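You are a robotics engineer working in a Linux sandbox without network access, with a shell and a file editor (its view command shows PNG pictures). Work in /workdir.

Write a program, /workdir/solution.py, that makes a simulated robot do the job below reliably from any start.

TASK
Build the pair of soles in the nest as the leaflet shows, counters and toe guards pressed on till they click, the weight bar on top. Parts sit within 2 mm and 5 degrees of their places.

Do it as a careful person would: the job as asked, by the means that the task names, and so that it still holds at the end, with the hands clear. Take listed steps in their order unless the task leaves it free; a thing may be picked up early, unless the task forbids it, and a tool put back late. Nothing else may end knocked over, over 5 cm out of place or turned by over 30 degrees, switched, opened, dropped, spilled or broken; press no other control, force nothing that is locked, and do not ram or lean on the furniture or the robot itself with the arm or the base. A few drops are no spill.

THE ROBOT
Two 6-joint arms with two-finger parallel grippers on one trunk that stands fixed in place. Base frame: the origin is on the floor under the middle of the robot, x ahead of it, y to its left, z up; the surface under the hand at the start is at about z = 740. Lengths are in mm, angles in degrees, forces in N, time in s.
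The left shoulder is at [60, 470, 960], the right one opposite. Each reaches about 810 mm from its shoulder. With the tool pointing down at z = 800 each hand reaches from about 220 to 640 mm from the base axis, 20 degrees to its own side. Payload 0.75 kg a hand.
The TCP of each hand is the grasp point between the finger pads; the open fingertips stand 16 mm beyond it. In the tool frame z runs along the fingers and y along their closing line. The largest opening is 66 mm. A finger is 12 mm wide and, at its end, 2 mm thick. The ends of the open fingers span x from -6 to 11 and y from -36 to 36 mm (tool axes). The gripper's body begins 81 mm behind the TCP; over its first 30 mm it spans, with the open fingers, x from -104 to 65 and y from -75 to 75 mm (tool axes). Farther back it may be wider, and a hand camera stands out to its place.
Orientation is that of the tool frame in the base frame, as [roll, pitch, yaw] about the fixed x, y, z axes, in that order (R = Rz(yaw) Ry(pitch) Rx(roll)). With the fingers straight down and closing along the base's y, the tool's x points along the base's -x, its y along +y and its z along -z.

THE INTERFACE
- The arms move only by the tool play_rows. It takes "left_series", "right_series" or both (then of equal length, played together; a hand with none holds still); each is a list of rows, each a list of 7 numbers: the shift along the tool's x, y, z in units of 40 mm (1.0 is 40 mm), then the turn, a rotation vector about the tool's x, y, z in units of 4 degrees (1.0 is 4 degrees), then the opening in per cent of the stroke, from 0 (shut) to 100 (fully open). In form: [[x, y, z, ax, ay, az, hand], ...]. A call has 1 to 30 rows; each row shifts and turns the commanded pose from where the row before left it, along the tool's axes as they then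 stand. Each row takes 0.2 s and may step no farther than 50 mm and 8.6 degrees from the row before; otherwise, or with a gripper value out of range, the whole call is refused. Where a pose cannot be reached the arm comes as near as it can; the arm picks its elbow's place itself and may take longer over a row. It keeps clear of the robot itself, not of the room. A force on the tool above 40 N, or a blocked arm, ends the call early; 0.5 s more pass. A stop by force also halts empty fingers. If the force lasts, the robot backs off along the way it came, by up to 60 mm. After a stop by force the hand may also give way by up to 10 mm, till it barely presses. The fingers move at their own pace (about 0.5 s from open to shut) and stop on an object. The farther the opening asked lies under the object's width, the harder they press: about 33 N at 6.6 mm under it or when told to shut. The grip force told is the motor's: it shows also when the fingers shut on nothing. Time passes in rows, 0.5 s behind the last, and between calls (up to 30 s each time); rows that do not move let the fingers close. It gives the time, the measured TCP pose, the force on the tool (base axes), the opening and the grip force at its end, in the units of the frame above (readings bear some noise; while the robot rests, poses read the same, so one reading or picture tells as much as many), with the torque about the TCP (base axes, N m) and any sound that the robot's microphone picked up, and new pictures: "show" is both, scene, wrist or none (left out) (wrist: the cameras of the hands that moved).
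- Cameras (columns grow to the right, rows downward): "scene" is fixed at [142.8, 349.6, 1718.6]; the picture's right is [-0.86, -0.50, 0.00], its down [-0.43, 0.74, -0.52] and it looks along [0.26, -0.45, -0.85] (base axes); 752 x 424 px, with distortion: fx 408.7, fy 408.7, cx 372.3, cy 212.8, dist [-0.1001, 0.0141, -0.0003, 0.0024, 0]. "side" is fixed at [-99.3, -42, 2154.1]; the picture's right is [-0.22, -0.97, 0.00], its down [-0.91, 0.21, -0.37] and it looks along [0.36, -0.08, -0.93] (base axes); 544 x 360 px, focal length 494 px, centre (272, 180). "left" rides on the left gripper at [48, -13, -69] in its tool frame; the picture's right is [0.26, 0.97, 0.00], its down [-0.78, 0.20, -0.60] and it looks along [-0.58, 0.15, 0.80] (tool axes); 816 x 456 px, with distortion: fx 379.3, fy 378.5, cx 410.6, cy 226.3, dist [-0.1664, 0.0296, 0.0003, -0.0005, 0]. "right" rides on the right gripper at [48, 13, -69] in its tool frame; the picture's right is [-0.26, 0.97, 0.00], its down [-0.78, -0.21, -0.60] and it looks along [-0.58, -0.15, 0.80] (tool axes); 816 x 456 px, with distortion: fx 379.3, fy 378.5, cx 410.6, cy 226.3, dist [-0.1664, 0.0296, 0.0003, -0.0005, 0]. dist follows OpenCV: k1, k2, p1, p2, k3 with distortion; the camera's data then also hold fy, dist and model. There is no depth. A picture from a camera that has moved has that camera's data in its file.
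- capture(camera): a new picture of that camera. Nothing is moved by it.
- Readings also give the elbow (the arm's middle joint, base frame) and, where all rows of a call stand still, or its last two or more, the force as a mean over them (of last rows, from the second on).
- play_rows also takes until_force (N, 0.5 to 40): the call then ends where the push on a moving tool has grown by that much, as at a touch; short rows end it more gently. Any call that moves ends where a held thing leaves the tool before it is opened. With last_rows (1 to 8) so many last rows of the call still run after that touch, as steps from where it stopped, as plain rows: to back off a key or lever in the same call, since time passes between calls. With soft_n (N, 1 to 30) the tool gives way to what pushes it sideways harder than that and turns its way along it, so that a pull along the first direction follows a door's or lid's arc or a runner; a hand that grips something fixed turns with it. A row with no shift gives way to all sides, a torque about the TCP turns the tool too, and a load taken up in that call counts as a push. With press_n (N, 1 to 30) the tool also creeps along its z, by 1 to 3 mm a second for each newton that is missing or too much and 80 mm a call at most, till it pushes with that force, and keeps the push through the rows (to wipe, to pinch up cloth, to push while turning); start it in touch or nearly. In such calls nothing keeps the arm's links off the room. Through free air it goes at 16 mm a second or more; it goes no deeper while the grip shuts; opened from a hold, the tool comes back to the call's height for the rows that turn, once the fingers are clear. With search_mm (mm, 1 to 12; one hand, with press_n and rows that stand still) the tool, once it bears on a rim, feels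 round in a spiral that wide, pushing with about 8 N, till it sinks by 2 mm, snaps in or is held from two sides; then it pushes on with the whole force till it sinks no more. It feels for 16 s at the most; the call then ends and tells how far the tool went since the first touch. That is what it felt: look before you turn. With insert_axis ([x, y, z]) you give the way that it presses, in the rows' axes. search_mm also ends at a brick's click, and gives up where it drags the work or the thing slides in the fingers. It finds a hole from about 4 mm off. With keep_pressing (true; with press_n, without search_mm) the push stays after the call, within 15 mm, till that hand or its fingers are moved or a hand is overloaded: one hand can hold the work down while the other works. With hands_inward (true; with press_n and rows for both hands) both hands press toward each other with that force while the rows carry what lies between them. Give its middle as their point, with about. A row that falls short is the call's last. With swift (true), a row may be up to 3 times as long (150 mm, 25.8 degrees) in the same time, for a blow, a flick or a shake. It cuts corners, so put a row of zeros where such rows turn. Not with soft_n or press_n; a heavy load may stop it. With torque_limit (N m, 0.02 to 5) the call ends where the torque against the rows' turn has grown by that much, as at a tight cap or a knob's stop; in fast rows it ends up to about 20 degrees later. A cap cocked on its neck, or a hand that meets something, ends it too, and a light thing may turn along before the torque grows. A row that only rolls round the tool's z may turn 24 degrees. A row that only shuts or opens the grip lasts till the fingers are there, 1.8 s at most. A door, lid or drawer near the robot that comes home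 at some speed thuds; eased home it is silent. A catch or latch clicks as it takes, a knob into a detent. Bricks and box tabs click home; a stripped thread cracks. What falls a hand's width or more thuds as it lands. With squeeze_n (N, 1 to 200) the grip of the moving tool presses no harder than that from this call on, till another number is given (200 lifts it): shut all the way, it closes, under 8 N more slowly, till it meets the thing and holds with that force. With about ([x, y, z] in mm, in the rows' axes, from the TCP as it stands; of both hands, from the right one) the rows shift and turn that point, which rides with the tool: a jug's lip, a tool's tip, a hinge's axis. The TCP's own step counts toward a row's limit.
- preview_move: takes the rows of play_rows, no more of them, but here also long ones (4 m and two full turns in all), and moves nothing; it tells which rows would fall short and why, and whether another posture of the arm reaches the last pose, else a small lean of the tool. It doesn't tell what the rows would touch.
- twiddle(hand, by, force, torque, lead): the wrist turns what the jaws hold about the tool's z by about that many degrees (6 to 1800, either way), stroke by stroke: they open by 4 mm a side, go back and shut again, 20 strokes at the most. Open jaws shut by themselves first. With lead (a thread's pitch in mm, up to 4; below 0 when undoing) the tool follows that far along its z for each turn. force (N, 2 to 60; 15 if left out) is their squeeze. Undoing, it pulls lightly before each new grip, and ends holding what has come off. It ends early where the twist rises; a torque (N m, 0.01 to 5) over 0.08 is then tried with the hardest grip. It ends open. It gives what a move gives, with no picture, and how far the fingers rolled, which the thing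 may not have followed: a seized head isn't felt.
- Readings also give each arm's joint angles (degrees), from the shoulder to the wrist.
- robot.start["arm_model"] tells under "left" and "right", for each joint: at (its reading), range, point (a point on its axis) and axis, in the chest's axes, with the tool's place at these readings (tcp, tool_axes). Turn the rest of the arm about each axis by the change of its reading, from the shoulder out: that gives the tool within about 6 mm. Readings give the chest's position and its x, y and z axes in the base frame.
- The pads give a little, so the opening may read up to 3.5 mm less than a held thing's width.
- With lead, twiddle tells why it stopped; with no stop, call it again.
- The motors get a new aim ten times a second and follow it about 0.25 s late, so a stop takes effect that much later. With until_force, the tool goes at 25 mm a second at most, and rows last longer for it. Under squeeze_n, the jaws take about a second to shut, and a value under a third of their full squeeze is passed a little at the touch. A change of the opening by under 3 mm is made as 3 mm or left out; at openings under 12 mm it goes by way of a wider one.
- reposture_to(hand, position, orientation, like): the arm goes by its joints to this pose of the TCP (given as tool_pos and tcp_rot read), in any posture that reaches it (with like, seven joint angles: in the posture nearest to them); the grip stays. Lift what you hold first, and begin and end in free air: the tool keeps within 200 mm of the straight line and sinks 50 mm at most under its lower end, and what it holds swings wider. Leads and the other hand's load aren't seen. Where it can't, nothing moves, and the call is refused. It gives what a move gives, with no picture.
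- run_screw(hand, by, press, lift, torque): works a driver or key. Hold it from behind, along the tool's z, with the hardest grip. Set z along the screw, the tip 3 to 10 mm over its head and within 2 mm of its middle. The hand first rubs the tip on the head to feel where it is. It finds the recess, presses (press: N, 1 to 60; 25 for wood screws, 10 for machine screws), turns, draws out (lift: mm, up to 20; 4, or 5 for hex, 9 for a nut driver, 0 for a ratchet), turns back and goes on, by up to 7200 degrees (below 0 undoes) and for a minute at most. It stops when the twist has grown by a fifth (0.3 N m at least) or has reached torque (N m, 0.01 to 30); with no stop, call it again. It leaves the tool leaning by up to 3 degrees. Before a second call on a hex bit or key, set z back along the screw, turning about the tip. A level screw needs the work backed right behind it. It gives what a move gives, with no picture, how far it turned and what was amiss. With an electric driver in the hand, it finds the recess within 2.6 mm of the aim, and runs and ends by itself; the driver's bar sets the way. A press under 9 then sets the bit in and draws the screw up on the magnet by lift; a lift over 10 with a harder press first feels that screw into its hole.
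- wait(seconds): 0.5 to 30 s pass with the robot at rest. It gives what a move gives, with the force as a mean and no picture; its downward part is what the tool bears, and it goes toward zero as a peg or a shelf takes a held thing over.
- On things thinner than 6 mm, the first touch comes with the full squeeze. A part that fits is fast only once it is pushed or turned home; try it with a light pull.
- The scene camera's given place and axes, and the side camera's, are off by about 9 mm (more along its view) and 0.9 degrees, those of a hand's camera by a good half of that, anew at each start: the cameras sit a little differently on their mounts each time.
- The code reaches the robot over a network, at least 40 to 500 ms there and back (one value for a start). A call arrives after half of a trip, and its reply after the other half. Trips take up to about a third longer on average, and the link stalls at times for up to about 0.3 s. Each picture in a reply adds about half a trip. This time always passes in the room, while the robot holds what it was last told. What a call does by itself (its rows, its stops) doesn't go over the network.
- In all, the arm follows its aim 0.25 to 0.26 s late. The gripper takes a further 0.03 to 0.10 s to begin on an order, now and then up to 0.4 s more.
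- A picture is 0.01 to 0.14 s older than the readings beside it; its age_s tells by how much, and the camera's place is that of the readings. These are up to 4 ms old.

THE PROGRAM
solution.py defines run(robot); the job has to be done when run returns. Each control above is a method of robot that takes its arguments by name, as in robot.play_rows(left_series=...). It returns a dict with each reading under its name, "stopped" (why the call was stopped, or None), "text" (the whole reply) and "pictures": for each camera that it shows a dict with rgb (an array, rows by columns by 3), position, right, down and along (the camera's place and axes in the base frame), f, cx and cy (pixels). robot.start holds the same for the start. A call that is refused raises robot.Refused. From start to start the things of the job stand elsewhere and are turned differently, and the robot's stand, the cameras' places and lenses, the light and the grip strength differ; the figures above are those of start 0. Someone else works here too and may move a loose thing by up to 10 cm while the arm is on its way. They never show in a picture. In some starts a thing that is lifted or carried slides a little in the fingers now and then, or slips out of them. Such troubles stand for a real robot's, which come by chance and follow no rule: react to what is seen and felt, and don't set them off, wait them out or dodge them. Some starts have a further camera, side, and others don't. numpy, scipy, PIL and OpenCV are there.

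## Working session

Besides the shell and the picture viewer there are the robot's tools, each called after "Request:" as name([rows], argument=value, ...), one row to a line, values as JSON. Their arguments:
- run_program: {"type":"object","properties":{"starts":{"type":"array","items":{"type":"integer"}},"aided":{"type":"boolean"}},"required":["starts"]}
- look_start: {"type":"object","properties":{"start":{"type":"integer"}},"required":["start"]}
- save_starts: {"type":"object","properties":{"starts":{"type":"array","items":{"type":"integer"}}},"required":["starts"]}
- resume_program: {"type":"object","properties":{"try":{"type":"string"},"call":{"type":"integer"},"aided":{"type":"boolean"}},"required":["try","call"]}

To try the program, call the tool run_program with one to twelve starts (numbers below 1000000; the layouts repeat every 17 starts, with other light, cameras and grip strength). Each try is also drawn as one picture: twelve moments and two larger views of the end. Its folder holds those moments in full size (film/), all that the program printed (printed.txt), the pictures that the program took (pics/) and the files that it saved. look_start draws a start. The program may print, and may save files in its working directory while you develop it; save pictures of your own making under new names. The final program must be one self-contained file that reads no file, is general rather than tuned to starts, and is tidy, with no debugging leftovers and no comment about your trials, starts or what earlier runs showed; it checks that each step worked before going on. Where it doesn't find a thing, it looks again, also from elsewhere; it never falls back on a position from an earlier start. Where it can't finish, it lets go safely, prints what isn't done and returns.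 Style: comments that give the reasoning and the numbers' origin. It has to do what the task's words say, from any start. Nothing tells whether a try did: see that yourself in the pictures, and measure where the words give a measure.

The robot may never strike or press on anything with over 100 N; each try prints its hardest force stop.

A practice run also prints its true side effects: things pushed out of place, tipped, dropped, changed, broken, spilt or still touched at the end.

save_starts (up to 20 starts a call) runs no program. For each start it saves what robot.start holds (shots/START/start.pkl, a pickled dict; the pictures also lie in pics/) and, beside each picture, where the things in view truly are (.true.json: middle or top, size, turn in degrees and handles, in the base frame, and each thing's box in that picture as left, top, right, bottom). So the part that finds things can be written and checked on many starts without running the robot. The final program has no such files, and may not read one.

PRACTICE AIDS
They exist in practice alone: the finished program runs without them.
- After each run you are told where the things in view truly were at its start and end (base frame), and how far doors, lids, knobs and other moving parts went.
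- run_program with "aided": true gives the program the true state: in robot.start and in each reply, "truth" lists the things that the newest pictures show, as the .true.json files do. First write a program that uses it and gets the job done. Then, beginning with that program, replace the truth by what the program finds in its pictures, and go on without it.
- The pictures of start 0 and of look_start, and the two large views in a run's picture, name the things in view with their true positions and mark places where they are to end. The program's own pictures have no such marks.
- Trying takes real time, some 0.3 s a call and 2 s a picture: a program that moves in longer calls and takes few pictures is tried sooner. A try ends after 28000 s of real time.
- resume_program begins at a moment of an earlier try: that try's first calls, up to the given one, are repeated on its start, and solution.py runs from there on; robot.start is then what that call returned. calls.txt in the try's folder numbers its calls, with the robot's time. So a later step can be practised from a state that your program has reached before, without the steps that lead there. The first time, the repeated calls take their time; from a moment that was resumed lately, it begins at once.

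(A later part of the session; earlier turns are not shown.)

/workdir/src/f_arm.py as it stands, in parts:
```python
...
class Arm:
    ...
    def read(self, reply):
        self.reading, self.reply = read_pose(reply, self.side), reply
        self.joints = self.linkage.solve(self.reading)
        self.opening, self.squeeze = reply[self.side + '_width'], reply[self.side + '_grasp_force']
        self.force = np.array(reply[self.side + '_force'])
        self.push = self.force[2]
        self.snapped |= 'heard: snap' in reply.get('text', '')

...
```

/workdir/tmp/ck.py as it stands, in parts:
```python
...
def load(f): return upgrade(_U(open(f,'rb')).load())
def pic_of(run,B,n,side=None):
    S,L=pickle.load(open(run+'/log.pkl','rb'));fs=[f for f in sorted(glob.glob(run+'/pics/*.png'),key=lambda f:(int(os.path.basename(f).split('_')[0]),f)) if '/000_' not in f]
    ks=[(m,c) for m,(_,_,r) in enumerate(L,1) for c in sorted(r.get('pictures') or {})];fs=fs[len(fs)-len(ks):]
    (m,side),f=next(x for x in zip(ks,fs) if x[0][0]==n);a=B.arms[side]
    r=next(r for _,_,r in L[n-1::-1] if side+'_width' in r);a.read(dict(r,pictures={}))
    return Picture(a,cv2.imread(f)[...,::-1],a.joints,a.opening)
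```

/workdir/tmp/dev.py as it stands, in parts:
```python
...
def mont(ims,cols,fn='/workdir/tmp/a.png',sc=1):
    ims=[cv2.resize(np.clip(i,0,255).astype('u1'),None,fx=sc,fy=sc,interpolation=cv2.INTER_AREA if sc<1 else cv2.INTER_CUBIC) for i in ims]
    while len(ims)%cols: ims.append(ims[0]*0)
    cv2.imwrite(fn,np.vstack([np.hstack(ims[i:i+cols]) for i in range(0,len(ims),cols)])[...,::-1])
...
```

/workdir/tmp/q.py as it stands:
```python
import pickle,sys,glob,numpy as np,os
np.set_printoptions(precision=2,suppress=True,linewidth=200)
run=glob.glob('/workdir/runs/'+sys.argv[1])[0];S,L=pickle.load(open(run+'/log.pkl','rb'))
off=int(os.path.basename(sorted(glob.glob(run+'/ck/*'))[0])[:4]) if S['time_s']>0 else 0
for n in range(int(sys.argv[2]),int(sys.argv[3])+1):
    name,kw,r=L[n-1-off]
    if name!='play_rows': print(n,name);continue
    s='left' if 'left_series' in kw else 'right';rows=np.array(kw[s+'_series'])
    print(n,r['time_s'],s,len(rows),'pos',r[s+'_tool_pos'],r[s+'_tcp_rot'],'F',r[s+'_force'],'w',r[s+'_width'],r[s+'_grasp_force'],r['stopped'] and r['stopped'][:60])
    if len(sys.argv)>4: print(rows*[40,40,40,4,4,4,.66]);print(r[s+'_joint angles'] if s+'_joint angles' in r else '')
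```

```bash
cd /workdir && cat tmp/s.sh; cat tmp/ck.py tmp/dev.py; bash tmp/s.sh 031_start24 330 480 | cut -c1-220 | head -80; ls runs/031_start24 runs/031_start24/ck | head -80
```

```text
#!/bin/bash
# usage: s.sh run from to [all]
f=$(ls -d /workdir/runs/$1*)/out.txt
awk -v a=$2 -v b=$3 '($1+0>=a && $1+0<=b && $1 ~ /^[0-9]+$/){p=1} ($1 ~ /^[0-9]+$/ && $1+0>b){p=0} p' $f | sed -E 's/np.float64\((-?[0-9]+\.[0-9]{0,2})[0-9e-]*\)/\1/g; s/ +/ /g; s/\[ /[/g; s/ \]/]/g' | (if [ -z "$4" ]; then grep -v -E "servo| dip "; else cat; fi) | cut -c1-170
exec(open('/workdir/tmp/dev.py').read());_ov=overlay;exec(open('/workdir/tmp/logger.py').read())
def load(f): return upgrade(_U(open(f,'rb')).load())
def pic_of(run,B,n,side=None):
    S,L=pickle.load(open(run+'/log.pkl','rb'));fs=[f for f in sorted(glob.glob(run+'/pics/*.png'),key=lambda f:(int(os.path.basename(f).split('_')[0]),f)) if '/000_' not in f]
    ks=[(m,c) for m,(_,_,r) in enumerate(L,1) for c in sorted(r.get('pictures') or {})];fs=fs[len(fs)-len(ks):]
    (m,side),f=next(x for x in zip(ks,fs) if x[0][0]==n);a=B.arms[side]
    r=next(r for _,_,r in L[n-1::-1] if side+'_width' in r);a.read(dict(r,pictures={}))
    return Picture(a,cv2.imread(f)[...,::-1],a.joints,a.opening)
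import sys,pickle,time,json,glob,types
for _f in sorted(glob.glob('/workdir/src/[a-'+globals().get('UPTO','z')+']_*.py')): exec(compile(open(_f).read(),_f,'exec'))
sys.path.insert(0,'/workdir/tmp');from tr import truth
from scipy.spatial.transform import Rotation as Rot
np.set_printoptions(precision=2,suppress=True,linewidth=200)
_,FX,_=pickle.load(open('/workdir/tmp/fing2.pkl','rb'))
def mont(ims,cols,fn='/workdir/tmp/a.png',sc=1):
    ims=[cv2.resize(np.clip(i,0,255).astype('u1'),None,fx=sc,fy=sc,interpolation=cv2.INTER_AREA if sc<1 else cv2.INTER_CUBIC) for i in ims]
    while len(ims)%cols: ims.append(ims[0]*0)
    cv2.imwrite(fn,np.vstack([np.hstack(ims[i:i+cols]) for i in range(0,len(ims),cols)])[...,::-1])
def overlay(W,pic,sc=1,text='',crop=None):
    im=cv2.resize((np.sqrt(np.clip(pic.image,0,255)/255)*255).astype('u1'),None,fx=sc,fy=sc,interpolation=cv2.INTER_CUBIC);cam=W.camera(pic);scene=[(t,cam@W.seen(pic,t)) for t in W.things];lab=pic.draw(cam,scene)
    big=cv2.resize(lab//2,None,fx=sc,fy=sc,interpolation=cv2.INTER_NEAREST)
    for k,t in enumerate(W.things):
        e=pic.edges(cam,scene,lab,k,3);seen=W.seen(pic,t)
        for u,m in zip(project(apply(seen,e.points)),e.misses(seen)): cv2.circle(im,tuple(np.rint((u+.5)*sc-.5).astype(int)),1,(0,255,0) if abs(m)<1 else (255,0,0),-1)
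        if len(e.points)<.5*e.expected or not e.expected:
            cs,_=cv2.findContours((big==k+1).astype('u1'),cv2.RETR_LIST,cv2.CHAIN_APPROX_NONE);cv2.drawContours(im,cs,-1,(255,0,255),1)
    if crop: im=im[crop[0]*sc:crop[1]*sc,crop[2]*sc:crop[3]*sc].copy()
    cv2.putText(im,text,(5,20),0,.6,(255,255,0),2)
    return im
NS=types.SimpleNamespace
 331 818 held (27, 27) [0.33 -0.16 0.24 -0.56 1.53 -0.48] 19.5 [-0.08 -0.04 0.17 0.05 0.04 0.05]
 334 823 held (27, 27) [-0.04 0.02 0.17 -0.34 0.36 0.09] 19.5 [-0.15 -0.14 -0.1 0.02 0.02 0.05]
 342 834 held (28, 28) [-0.06 0.01 0.09 -0.24 0.07 0.03] 19.5 [0.06 -0.05 0.06 0.04 0.04 -0.01]
 342 834 let go [0.44 10.58] [0.35 -0.14 10.49 -0.38 -0.17 -0.3]
 343 836 opened [-0.93 0.82 -1.07]
 346 844 after (80, 80) [0.1 -0.21] [-0.01 -0.01 -0.3 0.47 0.11 0.29] [426.44 -93.16 757.61]
 346 844 RESULT ball pad right True
 346 844 toe guard left [714.93 224. 740.15] cost 19.51 left -35.0
 348 856 view (37, 37) [-0.09 0.21 0.02 -0. 0. -0.16] [714.91 224.22 740.17]
 349 858 view (47, 47) [0.59 -0.33 0.01 -0.01 -0. -0.35] [715.37 223.73 740.17]
 352 863 grip 3.1 3.4 28.8 [-0.97 0.68 -0.62] 0.2
 ## stopped stopped in row 7 (left hand): the held thing left the tool; the commanded pose is now the measured one
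 354 866 SETBACK stopped in row 7 (left hand): the held thing left the tool; the commanded pose is now the measured one
 358 878 hunt left toe guard 3 False
 361 889 hunt left toe guard 3 False
 373 926 hunt left toe guard 12 [656.05 215.37 753.82]
 373 926 toe guard left [656.05 215.37 753.82] cost 27.64 left 0.0
 373 926 carry left toe guard [656.05 215.37 753.82] left [260. 120. 740.] -90.0
 374 942 view (1, 37) [0. 0. 0. 0. 0. 0.] [656.05 215.37 753.82]
 377 954 hunt left toe guard 3 False
 380 964 hunt left toe guard 3 False
 392 1002 hunt left toe guard 12 [655.88 215.91 753.15]
 392 1002 SETBACK it is not where it was
 392 1002 toe guard left [655.88 215.91 753.15] cost inf None None
 392 1002 carry left toe guard [655.88 215.91 753.15] left [260. 120. 740.] -45.0
 393 1017 view (0, 30) [0. 0. 0. 0. 0. 0.] [655.88 215.91 753.15]
 396 1027 hunt left toe guard 3 False
 399 1038 hunt left toe guard 3 False
 411 1075 hunt left toe guard 12 [647.87 213.91 759.02]
 411 1075 SETBACK it is not where it was
 411 1075 toe guard left [647.87 213.91 759.02] cost 15.8 left -10.0
 411 1075 carry left toe guard [647.87 213.91 759.02] left [260. 120. 740.] -45.0
 413 1094 view (1, 48) [-0. 0.01 -0. 0.03 0.02 -0.01] [647.88 213.91 759.02]
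 416 1108 hunt left toe guard 3 False
 419 1118 hunt left toe guard 3 False
 431 1156 hunt left toe guard 12 False
 444 1200 hunt left toe guard 12 False
 457 1244 hunt left toe guard 12 False
 470 1286 hunt left toe guard 12 False
 470 1286 SETBACK it is not where it was
runs/031_start24:
calls.txt
ck
film
film.png
log.pkl
o
out.txt
pics
printed.txt
solution.py

runs/031_start24/ck:
0034_131.8.pkl
0052_195.6.pkl
0054_203.2.pkl
0066_240.7.pkl
0087_279.7.pkl
0112_326.1.pkl
0114_334.2.pkl
0120_355.1.pkl
0138_387.3.pkl
0140_395.2.pkl
0167_439.9.pkl
0169_447.8.pkl
0191_488.3.pkl
0193_496.2.pkl
0216_538.3.pkl
0218_545.5.pkl
0231_574.5.pkl
0233_582.0.pkl
0248_615.9.pkl
0250_623.5.pkl
0267_661.9.pkl
0280_695.6.pkl
0283_704.5.pkl
0305_750.2.pkl
0307_757.8.pkl
0320_787.5.pkl
0322_795.7.pkl
0344_837.0.pkl
0346_844.5.pkl
0354_866.4.pkl
0392_1001.7.pkl
0411_1075.3.pkl
0470_1286.3.pkl
0502_1406.9.pkl
0521_1485.5.pkl
0540_1556.4.pkl
0585_1714.7.pkl
0643_1920.3.pkl
0675_2040.2.pkl
0720_2206.6.pkl
0778_2415.3.pkl
```

```bash
cd /workdir && ls runs/031_start24/o | sed -n '1,400p' | tr '\n' ' ' | cut -c1-1500; echo; cat > tmp/v1.py <<'E'
exec(open('/workdir/tmp/ck.py').read())
run='/workdir/runs/031_start24';B=load(run+'/ck/0392_1001.7.pkl')
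ims=[]
for n in (349,356,357,374,393,413):
    p=pic_of(run,B,n);ims.append(np.sqrt(np.clip(p.image,0,255)/255)*255)
mont(ims,2)
E
python tmp/v1.py
```

```text
0035.jpg 0036.jpg 0041.jpg 0048.jpg 0050.jpg 0054.jpg 0056.jpg 0057.jpg 0067.jpg 0068.jpg 0073.jpg 0079.jpg 0082.jpg 0085.jpg 0089.jpg 0090.jpg 0091.jpg 0095.jpg 0100.jpg 0110.jpg 0114.jpg 0116.jpg 0117.jpg 0120.jpg 0121.jpg 0122.jpg 0128.jpg 0133.jpg 0136.jpg 0140.jpg 0142.jpg 0143.jpg 0148.jpg 0153.jpg 0156.jpg 0158.jpg 0161.jpg 0165.jpg 0169.jpg 0171.jpg 0172.jpg 0181.jpg 0189.jpg 0193.jpg 0195.jpg 0196.jpg 0207.jpg 0214.jpg 0218.jpg 0220.jpg 0221.jpg 0226.jpg 0229.jpg 0233.jpg 0235.jpg 0236.jpg 0243.jpg 0246.jpg 0250.jpg 0252.jpg 0253.jpg 0259.jpg 0265.jpg 0269.jpg 0283.jpg 0285.jpg 0286.jpg 0293.jpg 0303.jpg 0307.jpg 0309.jpg 0310.jpg 0315.jpg 0318.jpg 0322.jpg 0324.jpg 0325.jpg 0331.jpg 0334.jpg 0342.jpg 0346.jpg 0348.jpg 0349.jpg 0358.jpg 0361.jpg 0373.jpg 0374.jpg 0377.jpg 0380.jpg 0392.jpg 0393.jpg 0396.jpg 0399.jpg 0411.jpg 0413.jpg 0416.jpg 0419.jpg 0431.jpg 0444.jpg 0457.jpg 0470.jpg 0483.jpg 0484.jpg 0487.jpg 0490.jpg 0502.jpg 0503.jpg 0506.jpg 0509.jpg 0521.jpg 0522.jpg 0525.jpg 0528.jpg 0540.jpg 0541.jpg 0544.jpg 0547.jpg 0559.jpg 0572.jpg 0585.jpg 0586.jpg 0589.jpg 0592.jpg 0604.jpg 0617.jpg 0630.jpg 0643.jpg 0656.jpg 0657.jpg 0660.jpg 0663.jpg 0675.jpg 0676.jpg 0679.jpg 0682.jpg 0694.jpg 0707.jpg 0720.jpg 0721.jpg 0724.jpg 0727.jpg 0739.jpg 0752.jpg 0765.jpg 0778.jpg 0791.jpg 0792.jpg 0795.jpg 0798.jpg 0810.jpg 
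```

View /workdir/tmp/a.png

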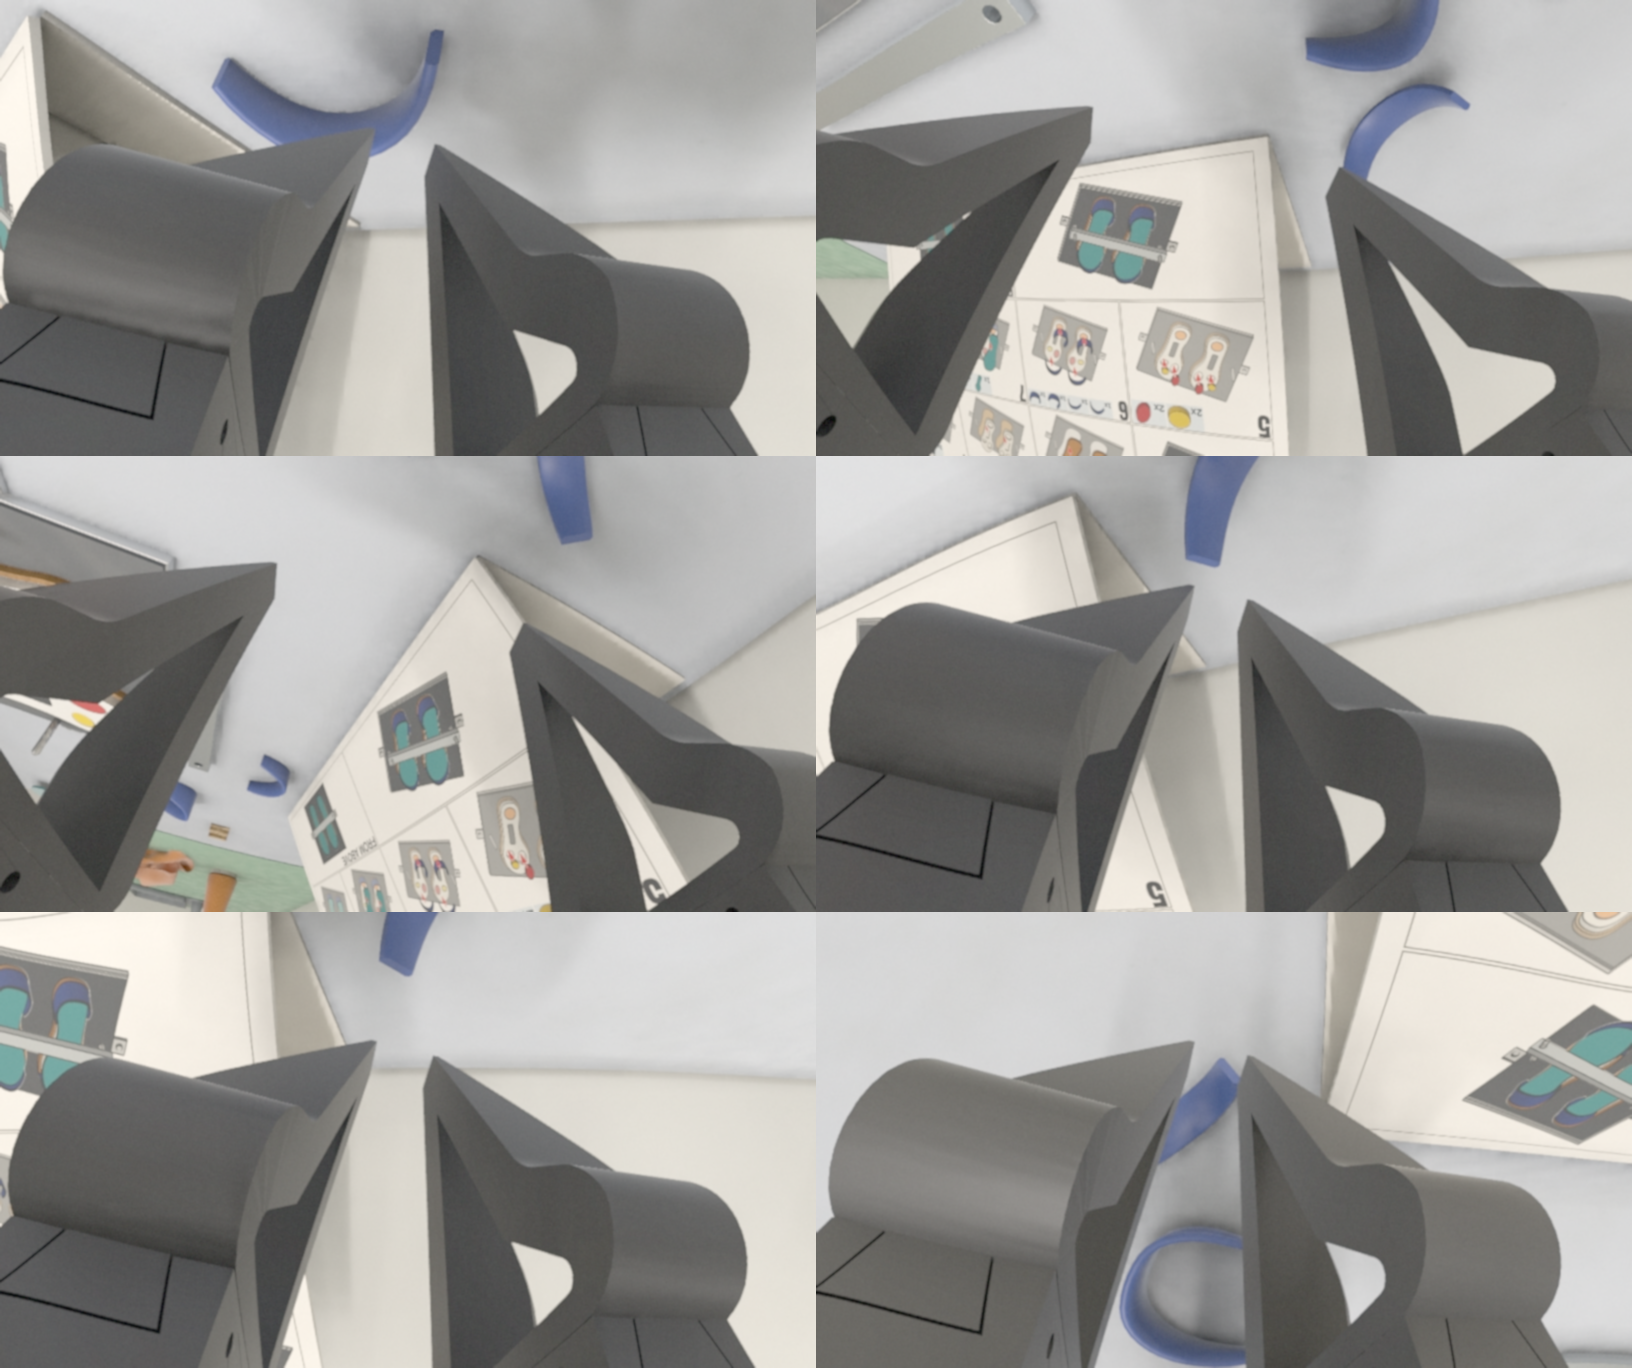

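```bash
cd /workdir && for s in 18 22 23 25 28 30 32 33 34; do echo "== $s"; grep -E -A400 " toe guard left " runs/031_start$s/out.txt | grep -E "toe guard (left|right) \[|heel counter (left|right) \[| press | down | let go | after |RESULT" | sed -E 's/ +/ /g; s/\[ /[/g; s/ \]/]/g' | awk '/RESULT heel counter right/{print; exit} {print}' | grep -E "guard|counter| down | after |True$" | grep -v RESULT | sed -E 's/np.float64//g' | cut -c1-150; done 2>&1 | head -170
```

```text
== 18
 381 882 toe guard left [525.29 -81.2 740.14] cost 4.75 right -28.0
 402 913 down [0.68 1.33] 1.9 [0.03 0.66 1. 0.3 0.43 0.06]
 407 918 press 3 26 [7.8 6.9 21.1] [415.99 -73.33 786.05] [1.61 0.36 -0.79] True
 412 930 after (177, 193) [2.96 0.51] [0.03 -0.18 0.06 0.84 -0.57 -4.2] [402.8 -54.17 757.97]
 412 930 toe guard right [498.01 -309.64 740.25] cost 0.02 right 0.0
 425 954 down [0.76 1.24] 4.6 [0.68 0.15 1.05 -0.18 0.23 0.11]
 433 964 press 1.5 22 [7.2 6.1 27.3] [422.43 -151.61 785.03] [-0.03 0.23 0.37] True
 438 976 after (173, 190) [1.01 -0.03] [-0.36 0.19 -0.16 -0.05 0.33 1.02] [403.83 -152.69 757.82]
 438 976 heel counter left [499.3 372.07 740.13] cost 8.34 left 10.0
 475 1042 down [1.42 1.36] 0.3 [0.74 -1.03 1.3 -0.06 -0.07 0.27]
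 481 1049 press 1.5 22 [2.6 -15.5 20.3] [241.26 -79.8 792.49] [-0.24 0.01 0.13] True
 487 1068 after (155, 172) [0.86 -0.08] [0.02 -0.52 -0.1 -0.05 0.01 -0.58] [252.58 -54.48 757.75]
 487 1068 heel counter right [621.95 -497.62 740.02] cost 5.6 right -10.0
 507 1105 down [1.03 1.9] 4.0 [0.17 0.91 1.52 0.46 -0.33 0.22]
 514 1114 press 0 18 [0.2 1.4 25.1] [237.08 -177.48 790.95] [1. -0.11 -0.08] True
 519 1125 after (138, 164) [1.61 -0.16] [-0.18 0.59 -0.33 0.28 0.15 1.46] [254.51 -155. 757.58]
== 22
 313 750 toe guard left [528.94 -28.42 739.96] cost 7.68 right -28.0
 330 778 down [1.59 2.47] 0.7 [0.45 1.11 2.14 0.45 0.12 -0.68]
 339 789 press 3 26 [6. 6.6 25.8] [416.9 -74.26 786.76] [1.67 0.41 -1.27] True
 344 800 after (139, 162) [2.06 0.24] [0.23 0.25 -0.31 -0.37 1.35 -2.43] [402.75 -57.33 757.52]
 344 800 toe guard right [606.82 -417.08 740.17] cost 2.31 right 10.0
 370 848 down [0.91 1.36] 3.4 [0.52 0.54 1.28 -0.02 -0.23 0.39]
 378 858 press 1.5 22 [-4.1 -4.6 23.5] [413.29 -174.96 783.32] [-0.43 -0.22 0.15] True
 383 870 after (147, 168) [0.34 0.5] [-0.11 0.27 -0.7 1.35 1.53 -0.07] [402.85 -155.89 757.32]
 383 870 heel counter left [533.72 77.93 740.09] cost 7.41 left -20.0
 400 904 down [1.19 1.95] 2.1 [0.92 -0.69 1.41 -0.73 -0.4 -0.09]
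 407 912 press 0 18 [-1.8 5.1 17.2] [237.93 -32.02 793.06] [-0.88 0.06 0.53] True
 413 930 after (159, 176) [0.49 -0.22] [0.35 -0.26 -0.23 0. -0.01 -0.08] [253.14 -55.02 757.59]
 413 930 heel counter right [486.08 -309.1 740.15] cost 1.75 right 0.0
 428 960 down [1.32 2.32] 2.1 [0.51 0.9 2.02 0.1 -0.48 0.63]
 434 967 press 0 14 [2.7 2.6 21.] [239.22 -133. 792.25] [1.1 0.07 0.09] True
 439 978 after (158, 174) [0.63 0.29] [0.25 0.5 0.19 0.18 0.08 0.16] [252.96 -157.85 758.06]
== 23
 310 754 toe guard left [528.47 100.5 740.06] cost 2.3 left -20.0
 324 784 down [0.29 1.85] 2.2 [0.12 -0.09 1.45 -0.55 0.22 0.21]
 331 793 press 0 18 [-0.2 0.7 20.4] [423.63 56.93 783.84] [0.88 0.04 -0.26] True
 336 804 after (158, 176) [1.08 0.61] [-0.09 -0.67 -0.2 0.26 2.06 -1.08] [408.48 46.81 757.72]
 336 804 toe guard right [542.8 -38.18 740.21] cost 6.37 right -35.0
 342 825 toe guard right [533.64 -0.97 740.05] cost 9.08 right 28.0
 356 860 down [1.11 0.27] 0.6 [-0.33 -0.07 0.03 0.25 -0.55 -1.16]
 359 864 press 1.5 22 [11. 9. 18.9] [427. -46.73 785.21] [-0.32 -0.18 -0.46] True
 364 876 after (162, 187) [1.07 0.28] [-0.55 0.19 -0.17 0.26 1.24 0.83] [408.11 -52.65 757.82]
 364 876 heel counter left [514.07 206.27 740.] cost 1.7 left 0.0
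 383 916 down [0.68 2.13] 0.2 [0.23 -0.28 1.93 0.31 -0.19 -0.62]
 387 920 press 1.5 22 [3.7 -11.5 21.] [246.24 21.49 790.53] [0.19 -0.1 0.01] True
 392 931 after (146, 176) [0.7 0.68] [-0.15 0.45 0.21 0.84 0.41 0.46] [258.01 47.17 758.04]
 392 931 heel counter right [573.45 -277.68 740.1] cost 1.97 right -10.0
 412 974 down [1.1 1.47] 3.4 [0.37 0.99 1.16 -0.08 -0.63 0.13]
 419 982 press 0 18 [-4.8 -9.3 18.4] [241.16 -32.91 793.73] [-1.11 -0.1 0.09] True
 424 993 after (123, 170) [0.55 0.34] [-0.08 0.25 -0.09 -0.65 -0.46 -0.54] [258.93 -55.96 757.88]
== 25
 341 821 toe guard left [545.31 12.78 740.05] cost 7.66 left -28.0
 364 866 down [0.4 2.15] 1.0 [0.01 0.22 1.87 -0.29 0.39 -0.34]
 371 874 press 0 18 [-4.3 7.4 18.] [411.7 2.8 787.78] [0.88 0.18 -0.48] True
 376 885 after (154, 170) [0.83 0.15] [0.43 -0.47 -0.04 0.29 0. 0.33] [396.63 -7.5 757.85]
 376 885 toe guard right [455.23 -247.9 740.17] cost 0.6 right 0.0
 396 927 down [0.9 2.13] -0.4 [0.22 0.62 1.82 0.55 -0.33 -0.5]
 404 937 press 1.5 22 [10.2 9.4 23.6] [414.57 -103.97 783.78] [0.44 0.05 0.13] True
 409 948 after (166, 186) [0.63 0.31] [0.17 -0.51 0.04 -0.31 0.22 -0.23] [396.25 -106.18 758.01]
 409 948 heel counter left [578.59 244.29 739.95] cost 2.85 left 0.0
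 431 993 down [0.34 1.55] 0.0 [0.15 0.08 1.42 -0.24 -0.02 -0.34]
 439 1003 press 1.5 22 [2.4 -9.8 25.7] [233.45 -30.29 792.56] [0.22 0.13 0.11] True
 444 1013 after (142, 178) [0.67 0.19] [0.34 -0.51 -0.09 0.33 0.41 0.11] [246.5 -5.48 757.77]
 444 1013 heel counter right [670.76 -444.5 740.1] cost 9.25 right 20.0
 465 1056 down [0.78 1.56] 1.3 [0.46 0.39 1.25 0.59 -0.06 0.33]
 472 1064 press 1.5 22 [-3.7 -4. 18.4] [234.76 -132.64 788.92] [0.23 -0.7 0.21] True
 477 1076 after (141, 173) [1.35 0.11] [0.23 -0.41 -0.09 -0.4 -0. 1.63] [246.34 -107.85 757.9]
== 28
 326 828 toe guard left [539.43 36.83 740.03] cost inf None None
 337 860 toe guard left [260.09 119.18 740.] cost 1.46 left -20.0
 353 895 down [1.15 1.8] 2.6 [0.72 -0.89 1.63 -0.18 0.26 -0.02]
 359 903 press 0 18 [2.2 -1.5 22.3] [421.2 3.76 787.77] [0.63 0.01 -0.35] True
 364 915 after (140, 162) [1.04 0.89] [-0.29 0.96 0.33 0.69 0.37 0.11] [404.98 -4.95 758.29]
 364 915 toe guard right [530.92 -89.45 740.12] cost 5.41 right -10.0
 379 953 down [1.86 1.92] 0.1 [1.43 1.01 1.6 0.58 -0.24 -0.17]
 386 963 press 0 18 [-1.2 -2.4 17.1] [423.03 -103.99 785.86] [1.08 0.01 -0.18] True
 391 975 after (154, 168) [1.29 1.29] [-0.28 0.62 0.12 0.97 2.53 -0.97] [404.9 -102.87 758.15]
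 391 975 heel counter left [516.58 198.69 740.13] cost 1.53 left -10.0
 405 1006 down [1.94 0.96] 6.1 [-0.24 -1.81 0.82 -0.15 -0.13 -0.19]
 415 1026 after (160, 178) [1.15 0.39] [-0.31 0.4 0.17 0.4 0.18 -1.16] [255. -4.54 758.11]
 415 1026 heel counter right [445.66 -370.87 740.11] cost 1.55 right 0.0
 438 1077 down [0.6 1.28] 0.5 [0.23 0.35 1.09 0.13 -0.26 0.37]
 442 1082 press 1.5 22 [4.7 10.8 17.5] [236.66 -84.55 791.54] [0.48 0.06 0.12] True
 447 1095 after (125, 169) [0.64 0.14] [0.25 0.36 -0.11 -0.43 -0.16 0.4] [255.03 -106.28 757.95]
== 30
 296 710 toe guard left [534.77 0.55 739.92] cost 9.26 right -35.0
 320 754 down [1.23 1.41] 2.2 [0.87 0.09 1.36 0.07 0.03 -0.53]
 327 762 press 0 18 [-1.5 0. 17.5] [417.16 35.88 787.73] [-0.6 0. 1.] True
 332 775 after (150, 163) [0.51 0.49] [0.14 -0.29 0.24 0.14 -0.74 -0.54] [399.85 46.59 758.09]
 332 775 toe guard right [536.91 -115.06 739.91] cost 9.19 right 0.0
 347 812 down [1.69 1.69] 2.3 [0.66 1.42 1.45 0.4 -0.06 0.38]
 353 820 press 0 14 [0.1 -0.2 17.4] [418.02 -50.66 783.5] [-0.98 -0.06 0.04] True
 358 831 after (163, 188) [0.33 0.48] [-0.09 -0.04 -0.23 -0.87 0.49 -0.36] [399.22 -52.47 757.71]
 358 831 heel counter left [428.07 374.64 739.94] cost 1.59 left 0.0
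 383 879 down [1.1 3.28] 0.6 [-0.12 -0.88 3.13 -0.29 0.03 0.41]
 388 885 press 0 18 [-2.6 4.7 18.5] [236.6 21.95 791.73] [-1. 0.08 0.1] True
 393 896 after (144, 178) [0.94 0.72] [-0.29 0.78 0.15 1.04 0.47 -0.19] [249.25 47.32 757.97]
 393 896 heel counter right [468.36 -228.45 739.97] cost 1.59 right 0.0
 407 928 down [1.27 1.16] 1.1 [-0.71 -0.64 0.85 0.45 0.35 0.58]
 415 938 press 1.5 22 [1. 8.7 28.5] [233.07 -33.38 791.04] [0.01 -0.16 -0.17] True
 420 950 after (130, 168) [0.62 0.14] [-0.45 -0.26 -0.25 -0.54 -0.51 0.19] [250.54 -55.58 757.67]
== 32
 365 868 toe guard left [532.14 -7.73 740.01] cost inf None None
 385 915 toe guard left [240.37 80.01 740.] cost 1.0 right -20.0
 405 953 down [1.87 1.64] 1.3 [-0.12 1.47 1.62 0.02 0.05 1.13]
 412 962 press 0 18 [5.8 4.1 22.] [419.67 -51.56 785.35] [-0.93 0.21 0.34] True
 417 973 after (145, 171) [1.9 1.14] [-0.49 0.37 0.03 -0.91 2.47 2.16] [400.62 -50.25 757.82]
 417 973 toe guard right [540.23 -150.67 740.03] cost 3.47 right -20.0
 430 996 down [0.39 1.52] 3.1 [-0. -0.17 1.43 -0.06 0.16 0.41]
 437 1005 press 0 18 [-1.9 -1.5 19.] [415.23 -160.82 786.26] [-1.16 -0.28 0.07] True
 442 1016 after (153, 173) [0.23 0.46] [-0.14 0.14 -0.4 -0.48 1.78 -0.07] [399.87 -150.94 757.55]
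 442 1016 heel counter left [533.2 170.86 740.15] cost 4.43 left 10.0
 467 1066 down [0.34 1.56] -0.4 [0.06 0.33 1.38 0.09 -0.41 0.]
 473 1073 press 0 14 [-6.5 15.8 17.] [235.39 -76.09 791.88] [1.19 -0.02 0.12] True
 479 1092 after (155, 179) [0.44 -0.11] [0.29 -0.01 -0.16 0.1 0.04 0.29] [251.51 -51.81 757.67]
 479 1092 heel counter right [478.99 -336.39 740.12] cost 2.98 right 0.0
 493 1121 down [0.52 1.17] 5.2 [0.36 0.31 0.94 -0.35 -0.26 -0.08]
 496 1125 press 0 18 [1.8 1.2 18.6] [241.53 -125.41 791.74] [-0.99 -0.15 -0.1] True
 501 1136 after (131, 169) [0.84 0.65] [0.54 -0.35 0.18 -0.78 -0.35 -0.3] [250.42 -152.91 758.08]
== 33
 305 698 toe guard left [578.39 163.95 739.85] cost 3.49 left -28.0
 332 742 down [1.77 1.52] 2.2 [1.52 -0.48 1.41 0.19 -0.24 -0.31]
 340 751 press 1.5 22 [6.1 -1.8 22.3] [462.04 107.66 786.59] [0. 0.36 0.07] True
 345 762 after (151, 178) [1.05 -0.09] [-0.02 -0.64 -0.55 0.16 1.14 0.81] [447.37 95.79 757.21]
 345 762 toe guard right [575.89 29.72 739.83] cost 9.16 left 28.0
 381 819 down [1.36 2.53] 0.7 [-0.4 0.32 2.33 -0.38 -0.16 -1.2]
 387 826 press 0 18 [3.2 -2.5 20.7] [461.4 16.39 782.08] [-0.73 0.12 -0.65] True
 392 837 after (158, 181) [1.95 0.35] [0.7 -0.94 -0.18 -0.08 -1.51 -1.77] [448.83 -4.14 757.65]
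 392 837 heel counter left [655.77 306.76 740.05] cost 3.78 left -28.0
 408 867 down [1.03 1.58] 0.4 [-0.25 -0.89 1.45 -0.15 -0.12 -0.16]
 414 874 press 0 14 [-0.4 -1.5 12.1] [268.61 101.25 792.82] [0.94 0.77 -0.14] True
 419 884 after (159, 175) [0.73 -0.08] [0.2 -0.51 -0.21 0.12 -0.28 -0.4] [296.67 96.89 757.62]
 419 884 heel counter right [551.26 -153.13 739.81] cost 2.34 right 0.0
 442 928 down [2.54 1.39] 1.4 [-0.97 2.06 0.76 0.79 -0.51 0.39]
 448 934 press 3 26 [-2.6 -1.9 21.8] [271.55 8.23 792.15] [-1.78 0.08 0.09] True
 453 945 after (159, 183) [0.89 -0.26] [0.3 0.16 -0.37 0.22 -0. 0.99] [297.68 -4.28 757.44]
== 34
 401 1030 toe guard left [510.93 -11.4 740.11] cost 4.02 right -28.0
 420 1069 down [1.2 2.16] 2.4 [1.04 -0.24 1.96 0.32 -0.42 -0.23]
 427 1079 press 0 18 [1.9 2.1 18.4] [470.99 -155.33 787.36] [-0.88 0.32 0.63] True
 432 1092 after (137, 166) [0.62 0.25] [-0.05 0.29 -0.43 -0.82 0.72 -0.62] [453.53 -153.21 757.54]
 432 1092 toe guard right [571.86 -252.1 740.23] cost 2.46 right -20.0
 447 1122 down [0.35 0.87] 3.1 [0.01 -0.28 0.83 -0.05 0.04 0.17]
 453 1130 press 1.5 22 [10. 3.2 24.1] [469.6 -256.34 787.31] [0.3 -0.02 0.07] True
 458 1143 after (142, 178) [0.66 0.17] [-0.34 0.49 -0.24 -0.01 1.25 0.15] [451.89 -253.69 757.83]
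 458 1143 heel counter left [641.99 34.19 740.11] cost inf None None
 468 1171 heel counter left [259.81 -0.22 740.] cost 0.16 right 0.0
 483 1208 down [0.56 0.3] 4.5 [0.53 -0.13 0.21 -0.17 -0.03 0.03]
 486 1213 press 1.5 22 [-2.9 -3.1 14.5] [277.64 -165.77 792.44] [0.1 0.2 -0.3] True
 491 1226 after (154, 179) [0.32 -0.04] [0.22 -0.03 -0.2 -0.21 -0.12 -0.18] [303.55 -152.47 757.66]
 491 1226 heel counter right [745.77 -541.7 739.97] cost 16.4 right -35.0
 513 1276 down [0.91 1.76] 4.0 [0.12 0.6 1.07 0.96 -0.52 -0.56]
 516 1281 press 0 14 [0.8 -0.3 16.5] [291.75 -279.36 790.9] [-0.77 0.41 0.39] True
 521 1295 after (156, 173) [0.24 -0.01] [-0.02 0.09 -0.04 0.03 -0.03 -0.28] [302.41 -255.01 757.99]
```

```bash
cd /workdir && bash tmp/s.sh 031_start18 388 412 all; bash tmp/s.sh 031_start22 322 344 all;  bash tmp/s.sh 031_start32 398 417 all; python tmp/q.py 031_start18 400 410
```

```text
 388 896 held (28, 43) [-1.1 -0.52 0.05 0.02 2.27 5.83] 4.2 [-0.16 -0.03 0.07 0.02 0.03 -0.02]
 388 896 servo [3.38 3.3] 9.06 12.16 1.41
 389 898 servo [-2.22 1.12] 2.61 1.92 0.24
 390 900 servo [0.24 0.48] 0.58 0.42 0.62
 391 900 held (31, 41) [0.95 0.58 -0.45 -1.41 -0.42 1.82] 4.2 [-0.23 0.12 0.01 0.02 0.03 -0.03]
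 391 900 servo [-0.95 -0.62] 2.16 -0.97 2.46
 392 902 servo [0.58 -0.23] 1.24 -1.13 2.33
 393 903 servo [0.07 0.86] 1.05 -1.81 2.39
 394 904 servo [-0.33 0.28] 0.65 -1.06 1.81
 395 904 held (32, 43) [0.04 0.13 -0.36 -0.23 -0.11 0.04] 4.2 [-0.29 0.11 0.13 0.04 0.07 -0.01]
 395 904 servo [-0.61 -0.12] 0.95 -1.69 2.15
 396 906 servo [0.58 -0.27] 0.71 -2.0 2.19
 397 906 held (30, 40) [0. 0.02 -0.31 -0.26 -0.26 -0.08] 4.2 [-0.27 0.03 0.01 0.07 0.03 0.02]
 397 906 servo [0.4 -0.37] 0.71 -2.45 2.5
 398 908 servo [0.19 0.11] 0.23 1.14 0.32
 399 908 held (27, 35) [0.12 0.11 -0.34 -0.28 0.28 0.04] 4.2 [0.08 -0.03 0.02 0.03 0.02 -0.01]
 399 908 servo [0.04 0.2] 0.25 0.72 0.14
 400 910 dip 1.61 0.8
 401 911 dip 0.41 2.2
 402 913 held (21, 33) [-0.31 0.01 -0.16 0.15 0.5 -0.21] 4.2 [-0.7 0.14 0.41 -0.04 0.01 0.05]
 402 913 down [0.68 1.33] 1.9 [0.03 0.66 1. 0.3 0.43 0.06]
 403 914 dip 0.58 3.0
 404 915 press 0 14 [7.1 7.8 10.2] [416.09 -74.03 787.2] [-0.8 -0.5 0.68] False
 405 916 press 0 18 [3.7 3.5 13.6] [416.07 -74.19 786.81] [-0.76 -0.41 0.76] False
 406 917 press 1.5 22 [5.1 5.3 19.9] [416.3 -73.78 786.28] [0.35 -0.06 -0.08] False
 ## heard: snap
 407 918 press 3 26 [7.8 6.9 21.1] [415.99 -73.33 786.05] [1.61 0.36 -0.79] True
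 408 919 let go [1.55 -1.46] [0.79 0.25 -2.43 -1.42 -1.8 -0.99]
 409 921 opened [0.39 -0.27 0.56]
 412 930 after (177, 193) [2.96 0.51] [0.03 -0.18 0.06 0.84 -0.57 -4.2] [402.8 -54.17 757.97]
 412 930 RESULT toe guard left True
 412 930 toe guard right [498.01 -309.64 740.25] cost 0.02 right 0.0
 322 768 servo [0.55 -0.39] 0.75 2.12 0.63
 323 770 servo [0.25 0.69] 0.78 1.08 0.12
 324 772 servo [0.69 -0.2] 1.04 1.18 0.57
 325 773 servo [0.08 -0.09] 0.19 1.61 0.44
 326 773 held (37, 46) [0.06 -0.07 -0.2 -0.4 0.58 0.19] 3.6 [0.11 -0. 0.24 0.05 -0.04 -0.02]
 326 773 servo [-0.17 -0.13] 0.25 1.4 0.2
 327 775 dip 1.3 -0.1
 328 776 dip 0.6 0.9
 329 777 dip 0.4 1.0
 330 778 held (33, 43) [0.01 0.22 0.12 0.41 0.36 -0.46] 3.6 [0.16 -0.32 0.22 0.05 -0.06 0.01]
 330 778 down [1.59 2.47] 0.7 [0.45 1.11 2.14 0.45 0.12 -0.68]
 331 780 dip 1.51 1.8
 332 781 dip 1.41 2.5
 333 782 dip 1.31 5.1
 334 783 dip 1.31 4.1
 335 785 dip 1.3 4.3
 336 786 press 0 14 [4.7 3.3 14.9] [417.32 -75.64 787.48] [-0.63 -0.3 0.29] False
 337 787 press 0 18 [-0.6 -0.5 17.2] [417.22 -75.75 787.47] [-0.73 -0.29 0.29] False
 338 788 press 1.5 22 [5.7 3.8 21.7] [417.06 -75.3 787.07] [0.35 0.12 -0.53] False
 ## heard: snap
 339 789 press 3 26 [6. 6.6 25.8] [416.9 -74.26 786.76] [1.67 0.41 -1.27] True
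 340 790 let go [2.41 -0.62] [1.42 1.36 -1.55 -1.09 -2.02 -0.64]
 341 791 opened [0.26 -0.23 0.16]
 344 800 after (139, 162) [2.06 0.24] [0.23 0.25 -0.31 -0.37 1.35 -2.43] [402.75 -57.33 757.52]
 344 800 RESULT toe guard left True
 344 800 toe guard right [606.82 -417.08 740.17] cost 2.31 right 10.0
 398 945 servo [0.78 0.54] 0.99 1.69 0.41
 399 947 servo [0.38 -0.47] 0.62 1.74 0.7
 400 947 held (19, 21) [-0.1 -0.25 0.08 -0.15 0.18 0.18] 3.5 [0.11 0.08 0.13 -0.01 0. -0.01]
 400 947 servo [0.63 0.07] 0.76 1.79 0.43
 401 949 servo [-0.05 -0.09] 0.1 1.53 0.38
 402 949 held (19, 21) [0.05 0.01 0.13 0.07 -0.26 0.29] 3.5 [0.01 0.04 0.08 -0. -0. -0.01]
 402 949 servo [-0.09 -0.18] 0.3 1.62 0.58
 403 950 dip 1.35 1.3
 404 952 dip -0.87 -0.1
 405 953 held (20, 20) [-0.05 -0. 0.17 -0.19 0.25 0.81] 3.5 [0.98 -0.05 -0.07 -0.02 0.12 0.36]
 405 953 down [1.87 1.64] 1.3 [-0.12 1.47 1.62 0.02 0.05 1.13]
 406 954 dip 1.14 2.1
 407 956 dip 1.46 2.7
 408 957 dip 1.05 4.4
 409 958 dip 0.96 5.1
 410 960 dip 1.04 5.7
 411 960 press 0 14 [-7. -6.9 15.3] [419.37 -51.34 786.36] [-0.97 0.12 0.53] False
 ## heard: snap
 412 962 press 0 18 [5.8 4.1 22.] [419.67 -51.56 785.35] [-0.93 0.21 0.34] True
 413 963 let go [2.02 0.31] [1.14 1.03 0.11 0.22 0.17 1.06]
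 414 964 opened [0.76 0.32 -1.63]
 417 973 after (145, 171) [1.9 1.14] [-0.49 0.37 0.03 -0.91 2.47 2.16] [400.62 -50.25 757.82]
 417 973 RESULT toe guard left True
 417 973 toe guard right [540.23 -150.67 740.03] cost 3.47 right -20.0
400 910.0 right 3 pos [412.4, -77.0, 789.9] [179.4, 27.9, -115.9] F [2.6, 2.8, 0.8] w 4.2 29.7 None
401 911.3 right 3 pos [412.4, -78.1, 788.7] [179.4, 27.7, -116.1] F [0.4, 0.4, 2.2] w 4.2 29.8 None
402 912.7 right 4 pos [413.2, -75.1, 784.4] [179.5, 28.6, -116.0] F [4.0, 3.8, 1.9] w 4.2 29.5 None
403 914.1 right 3 pos [413.2, -75.7, 783.8] [179.5, 28.5, -116.7] F [-0.3, -0.3, 3.0] w 4.2 30.2 None
404 915.2 right 2 pos [412.9, -76.4, 783.2] [179.4, 28.8, -116.9] F [7.1, 7.8, 10.2] w 4.2 30.3 None
405 916.2 right 2 pos [412.9, -76.6, 782.8] [179.4, 28.7, -117.0] F [3.7, 3.5, 13.6] w 4.2 30.8 None
406 917.2 right 2 pos [413.5, -76.8, 782.0] [-178.9, 28.2, -116.1] F [5.1, 5.3, 19.9] w 4.2 30.1 None
407 918.2 right 2 pos [413.7, -77.1, 781.5] [-177.1, 27.6, -115.4] F [7.8, 6.9, 21.1] w 4.2 29.8 None
408 919.3 right 2 pos [413.4, -76.2, 781.4] [-177.0, 27.7, -115.6] F [3.5, 4.9, 0.9] w 4.2 30.1 None
409 920.8 right 1 pos [413.4, -76.1, 781.4] [-177.0, 27.7, -115.6] F [3.4, 2.8, 0.9] w 19.0 0.0 None
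410 922.0 right 3 pos [412.9, -77.8, 804.2] [-176.9, 27.4, -115.8] F [5.5, 4.6, -0.8] w 19.0 0.0 None
```

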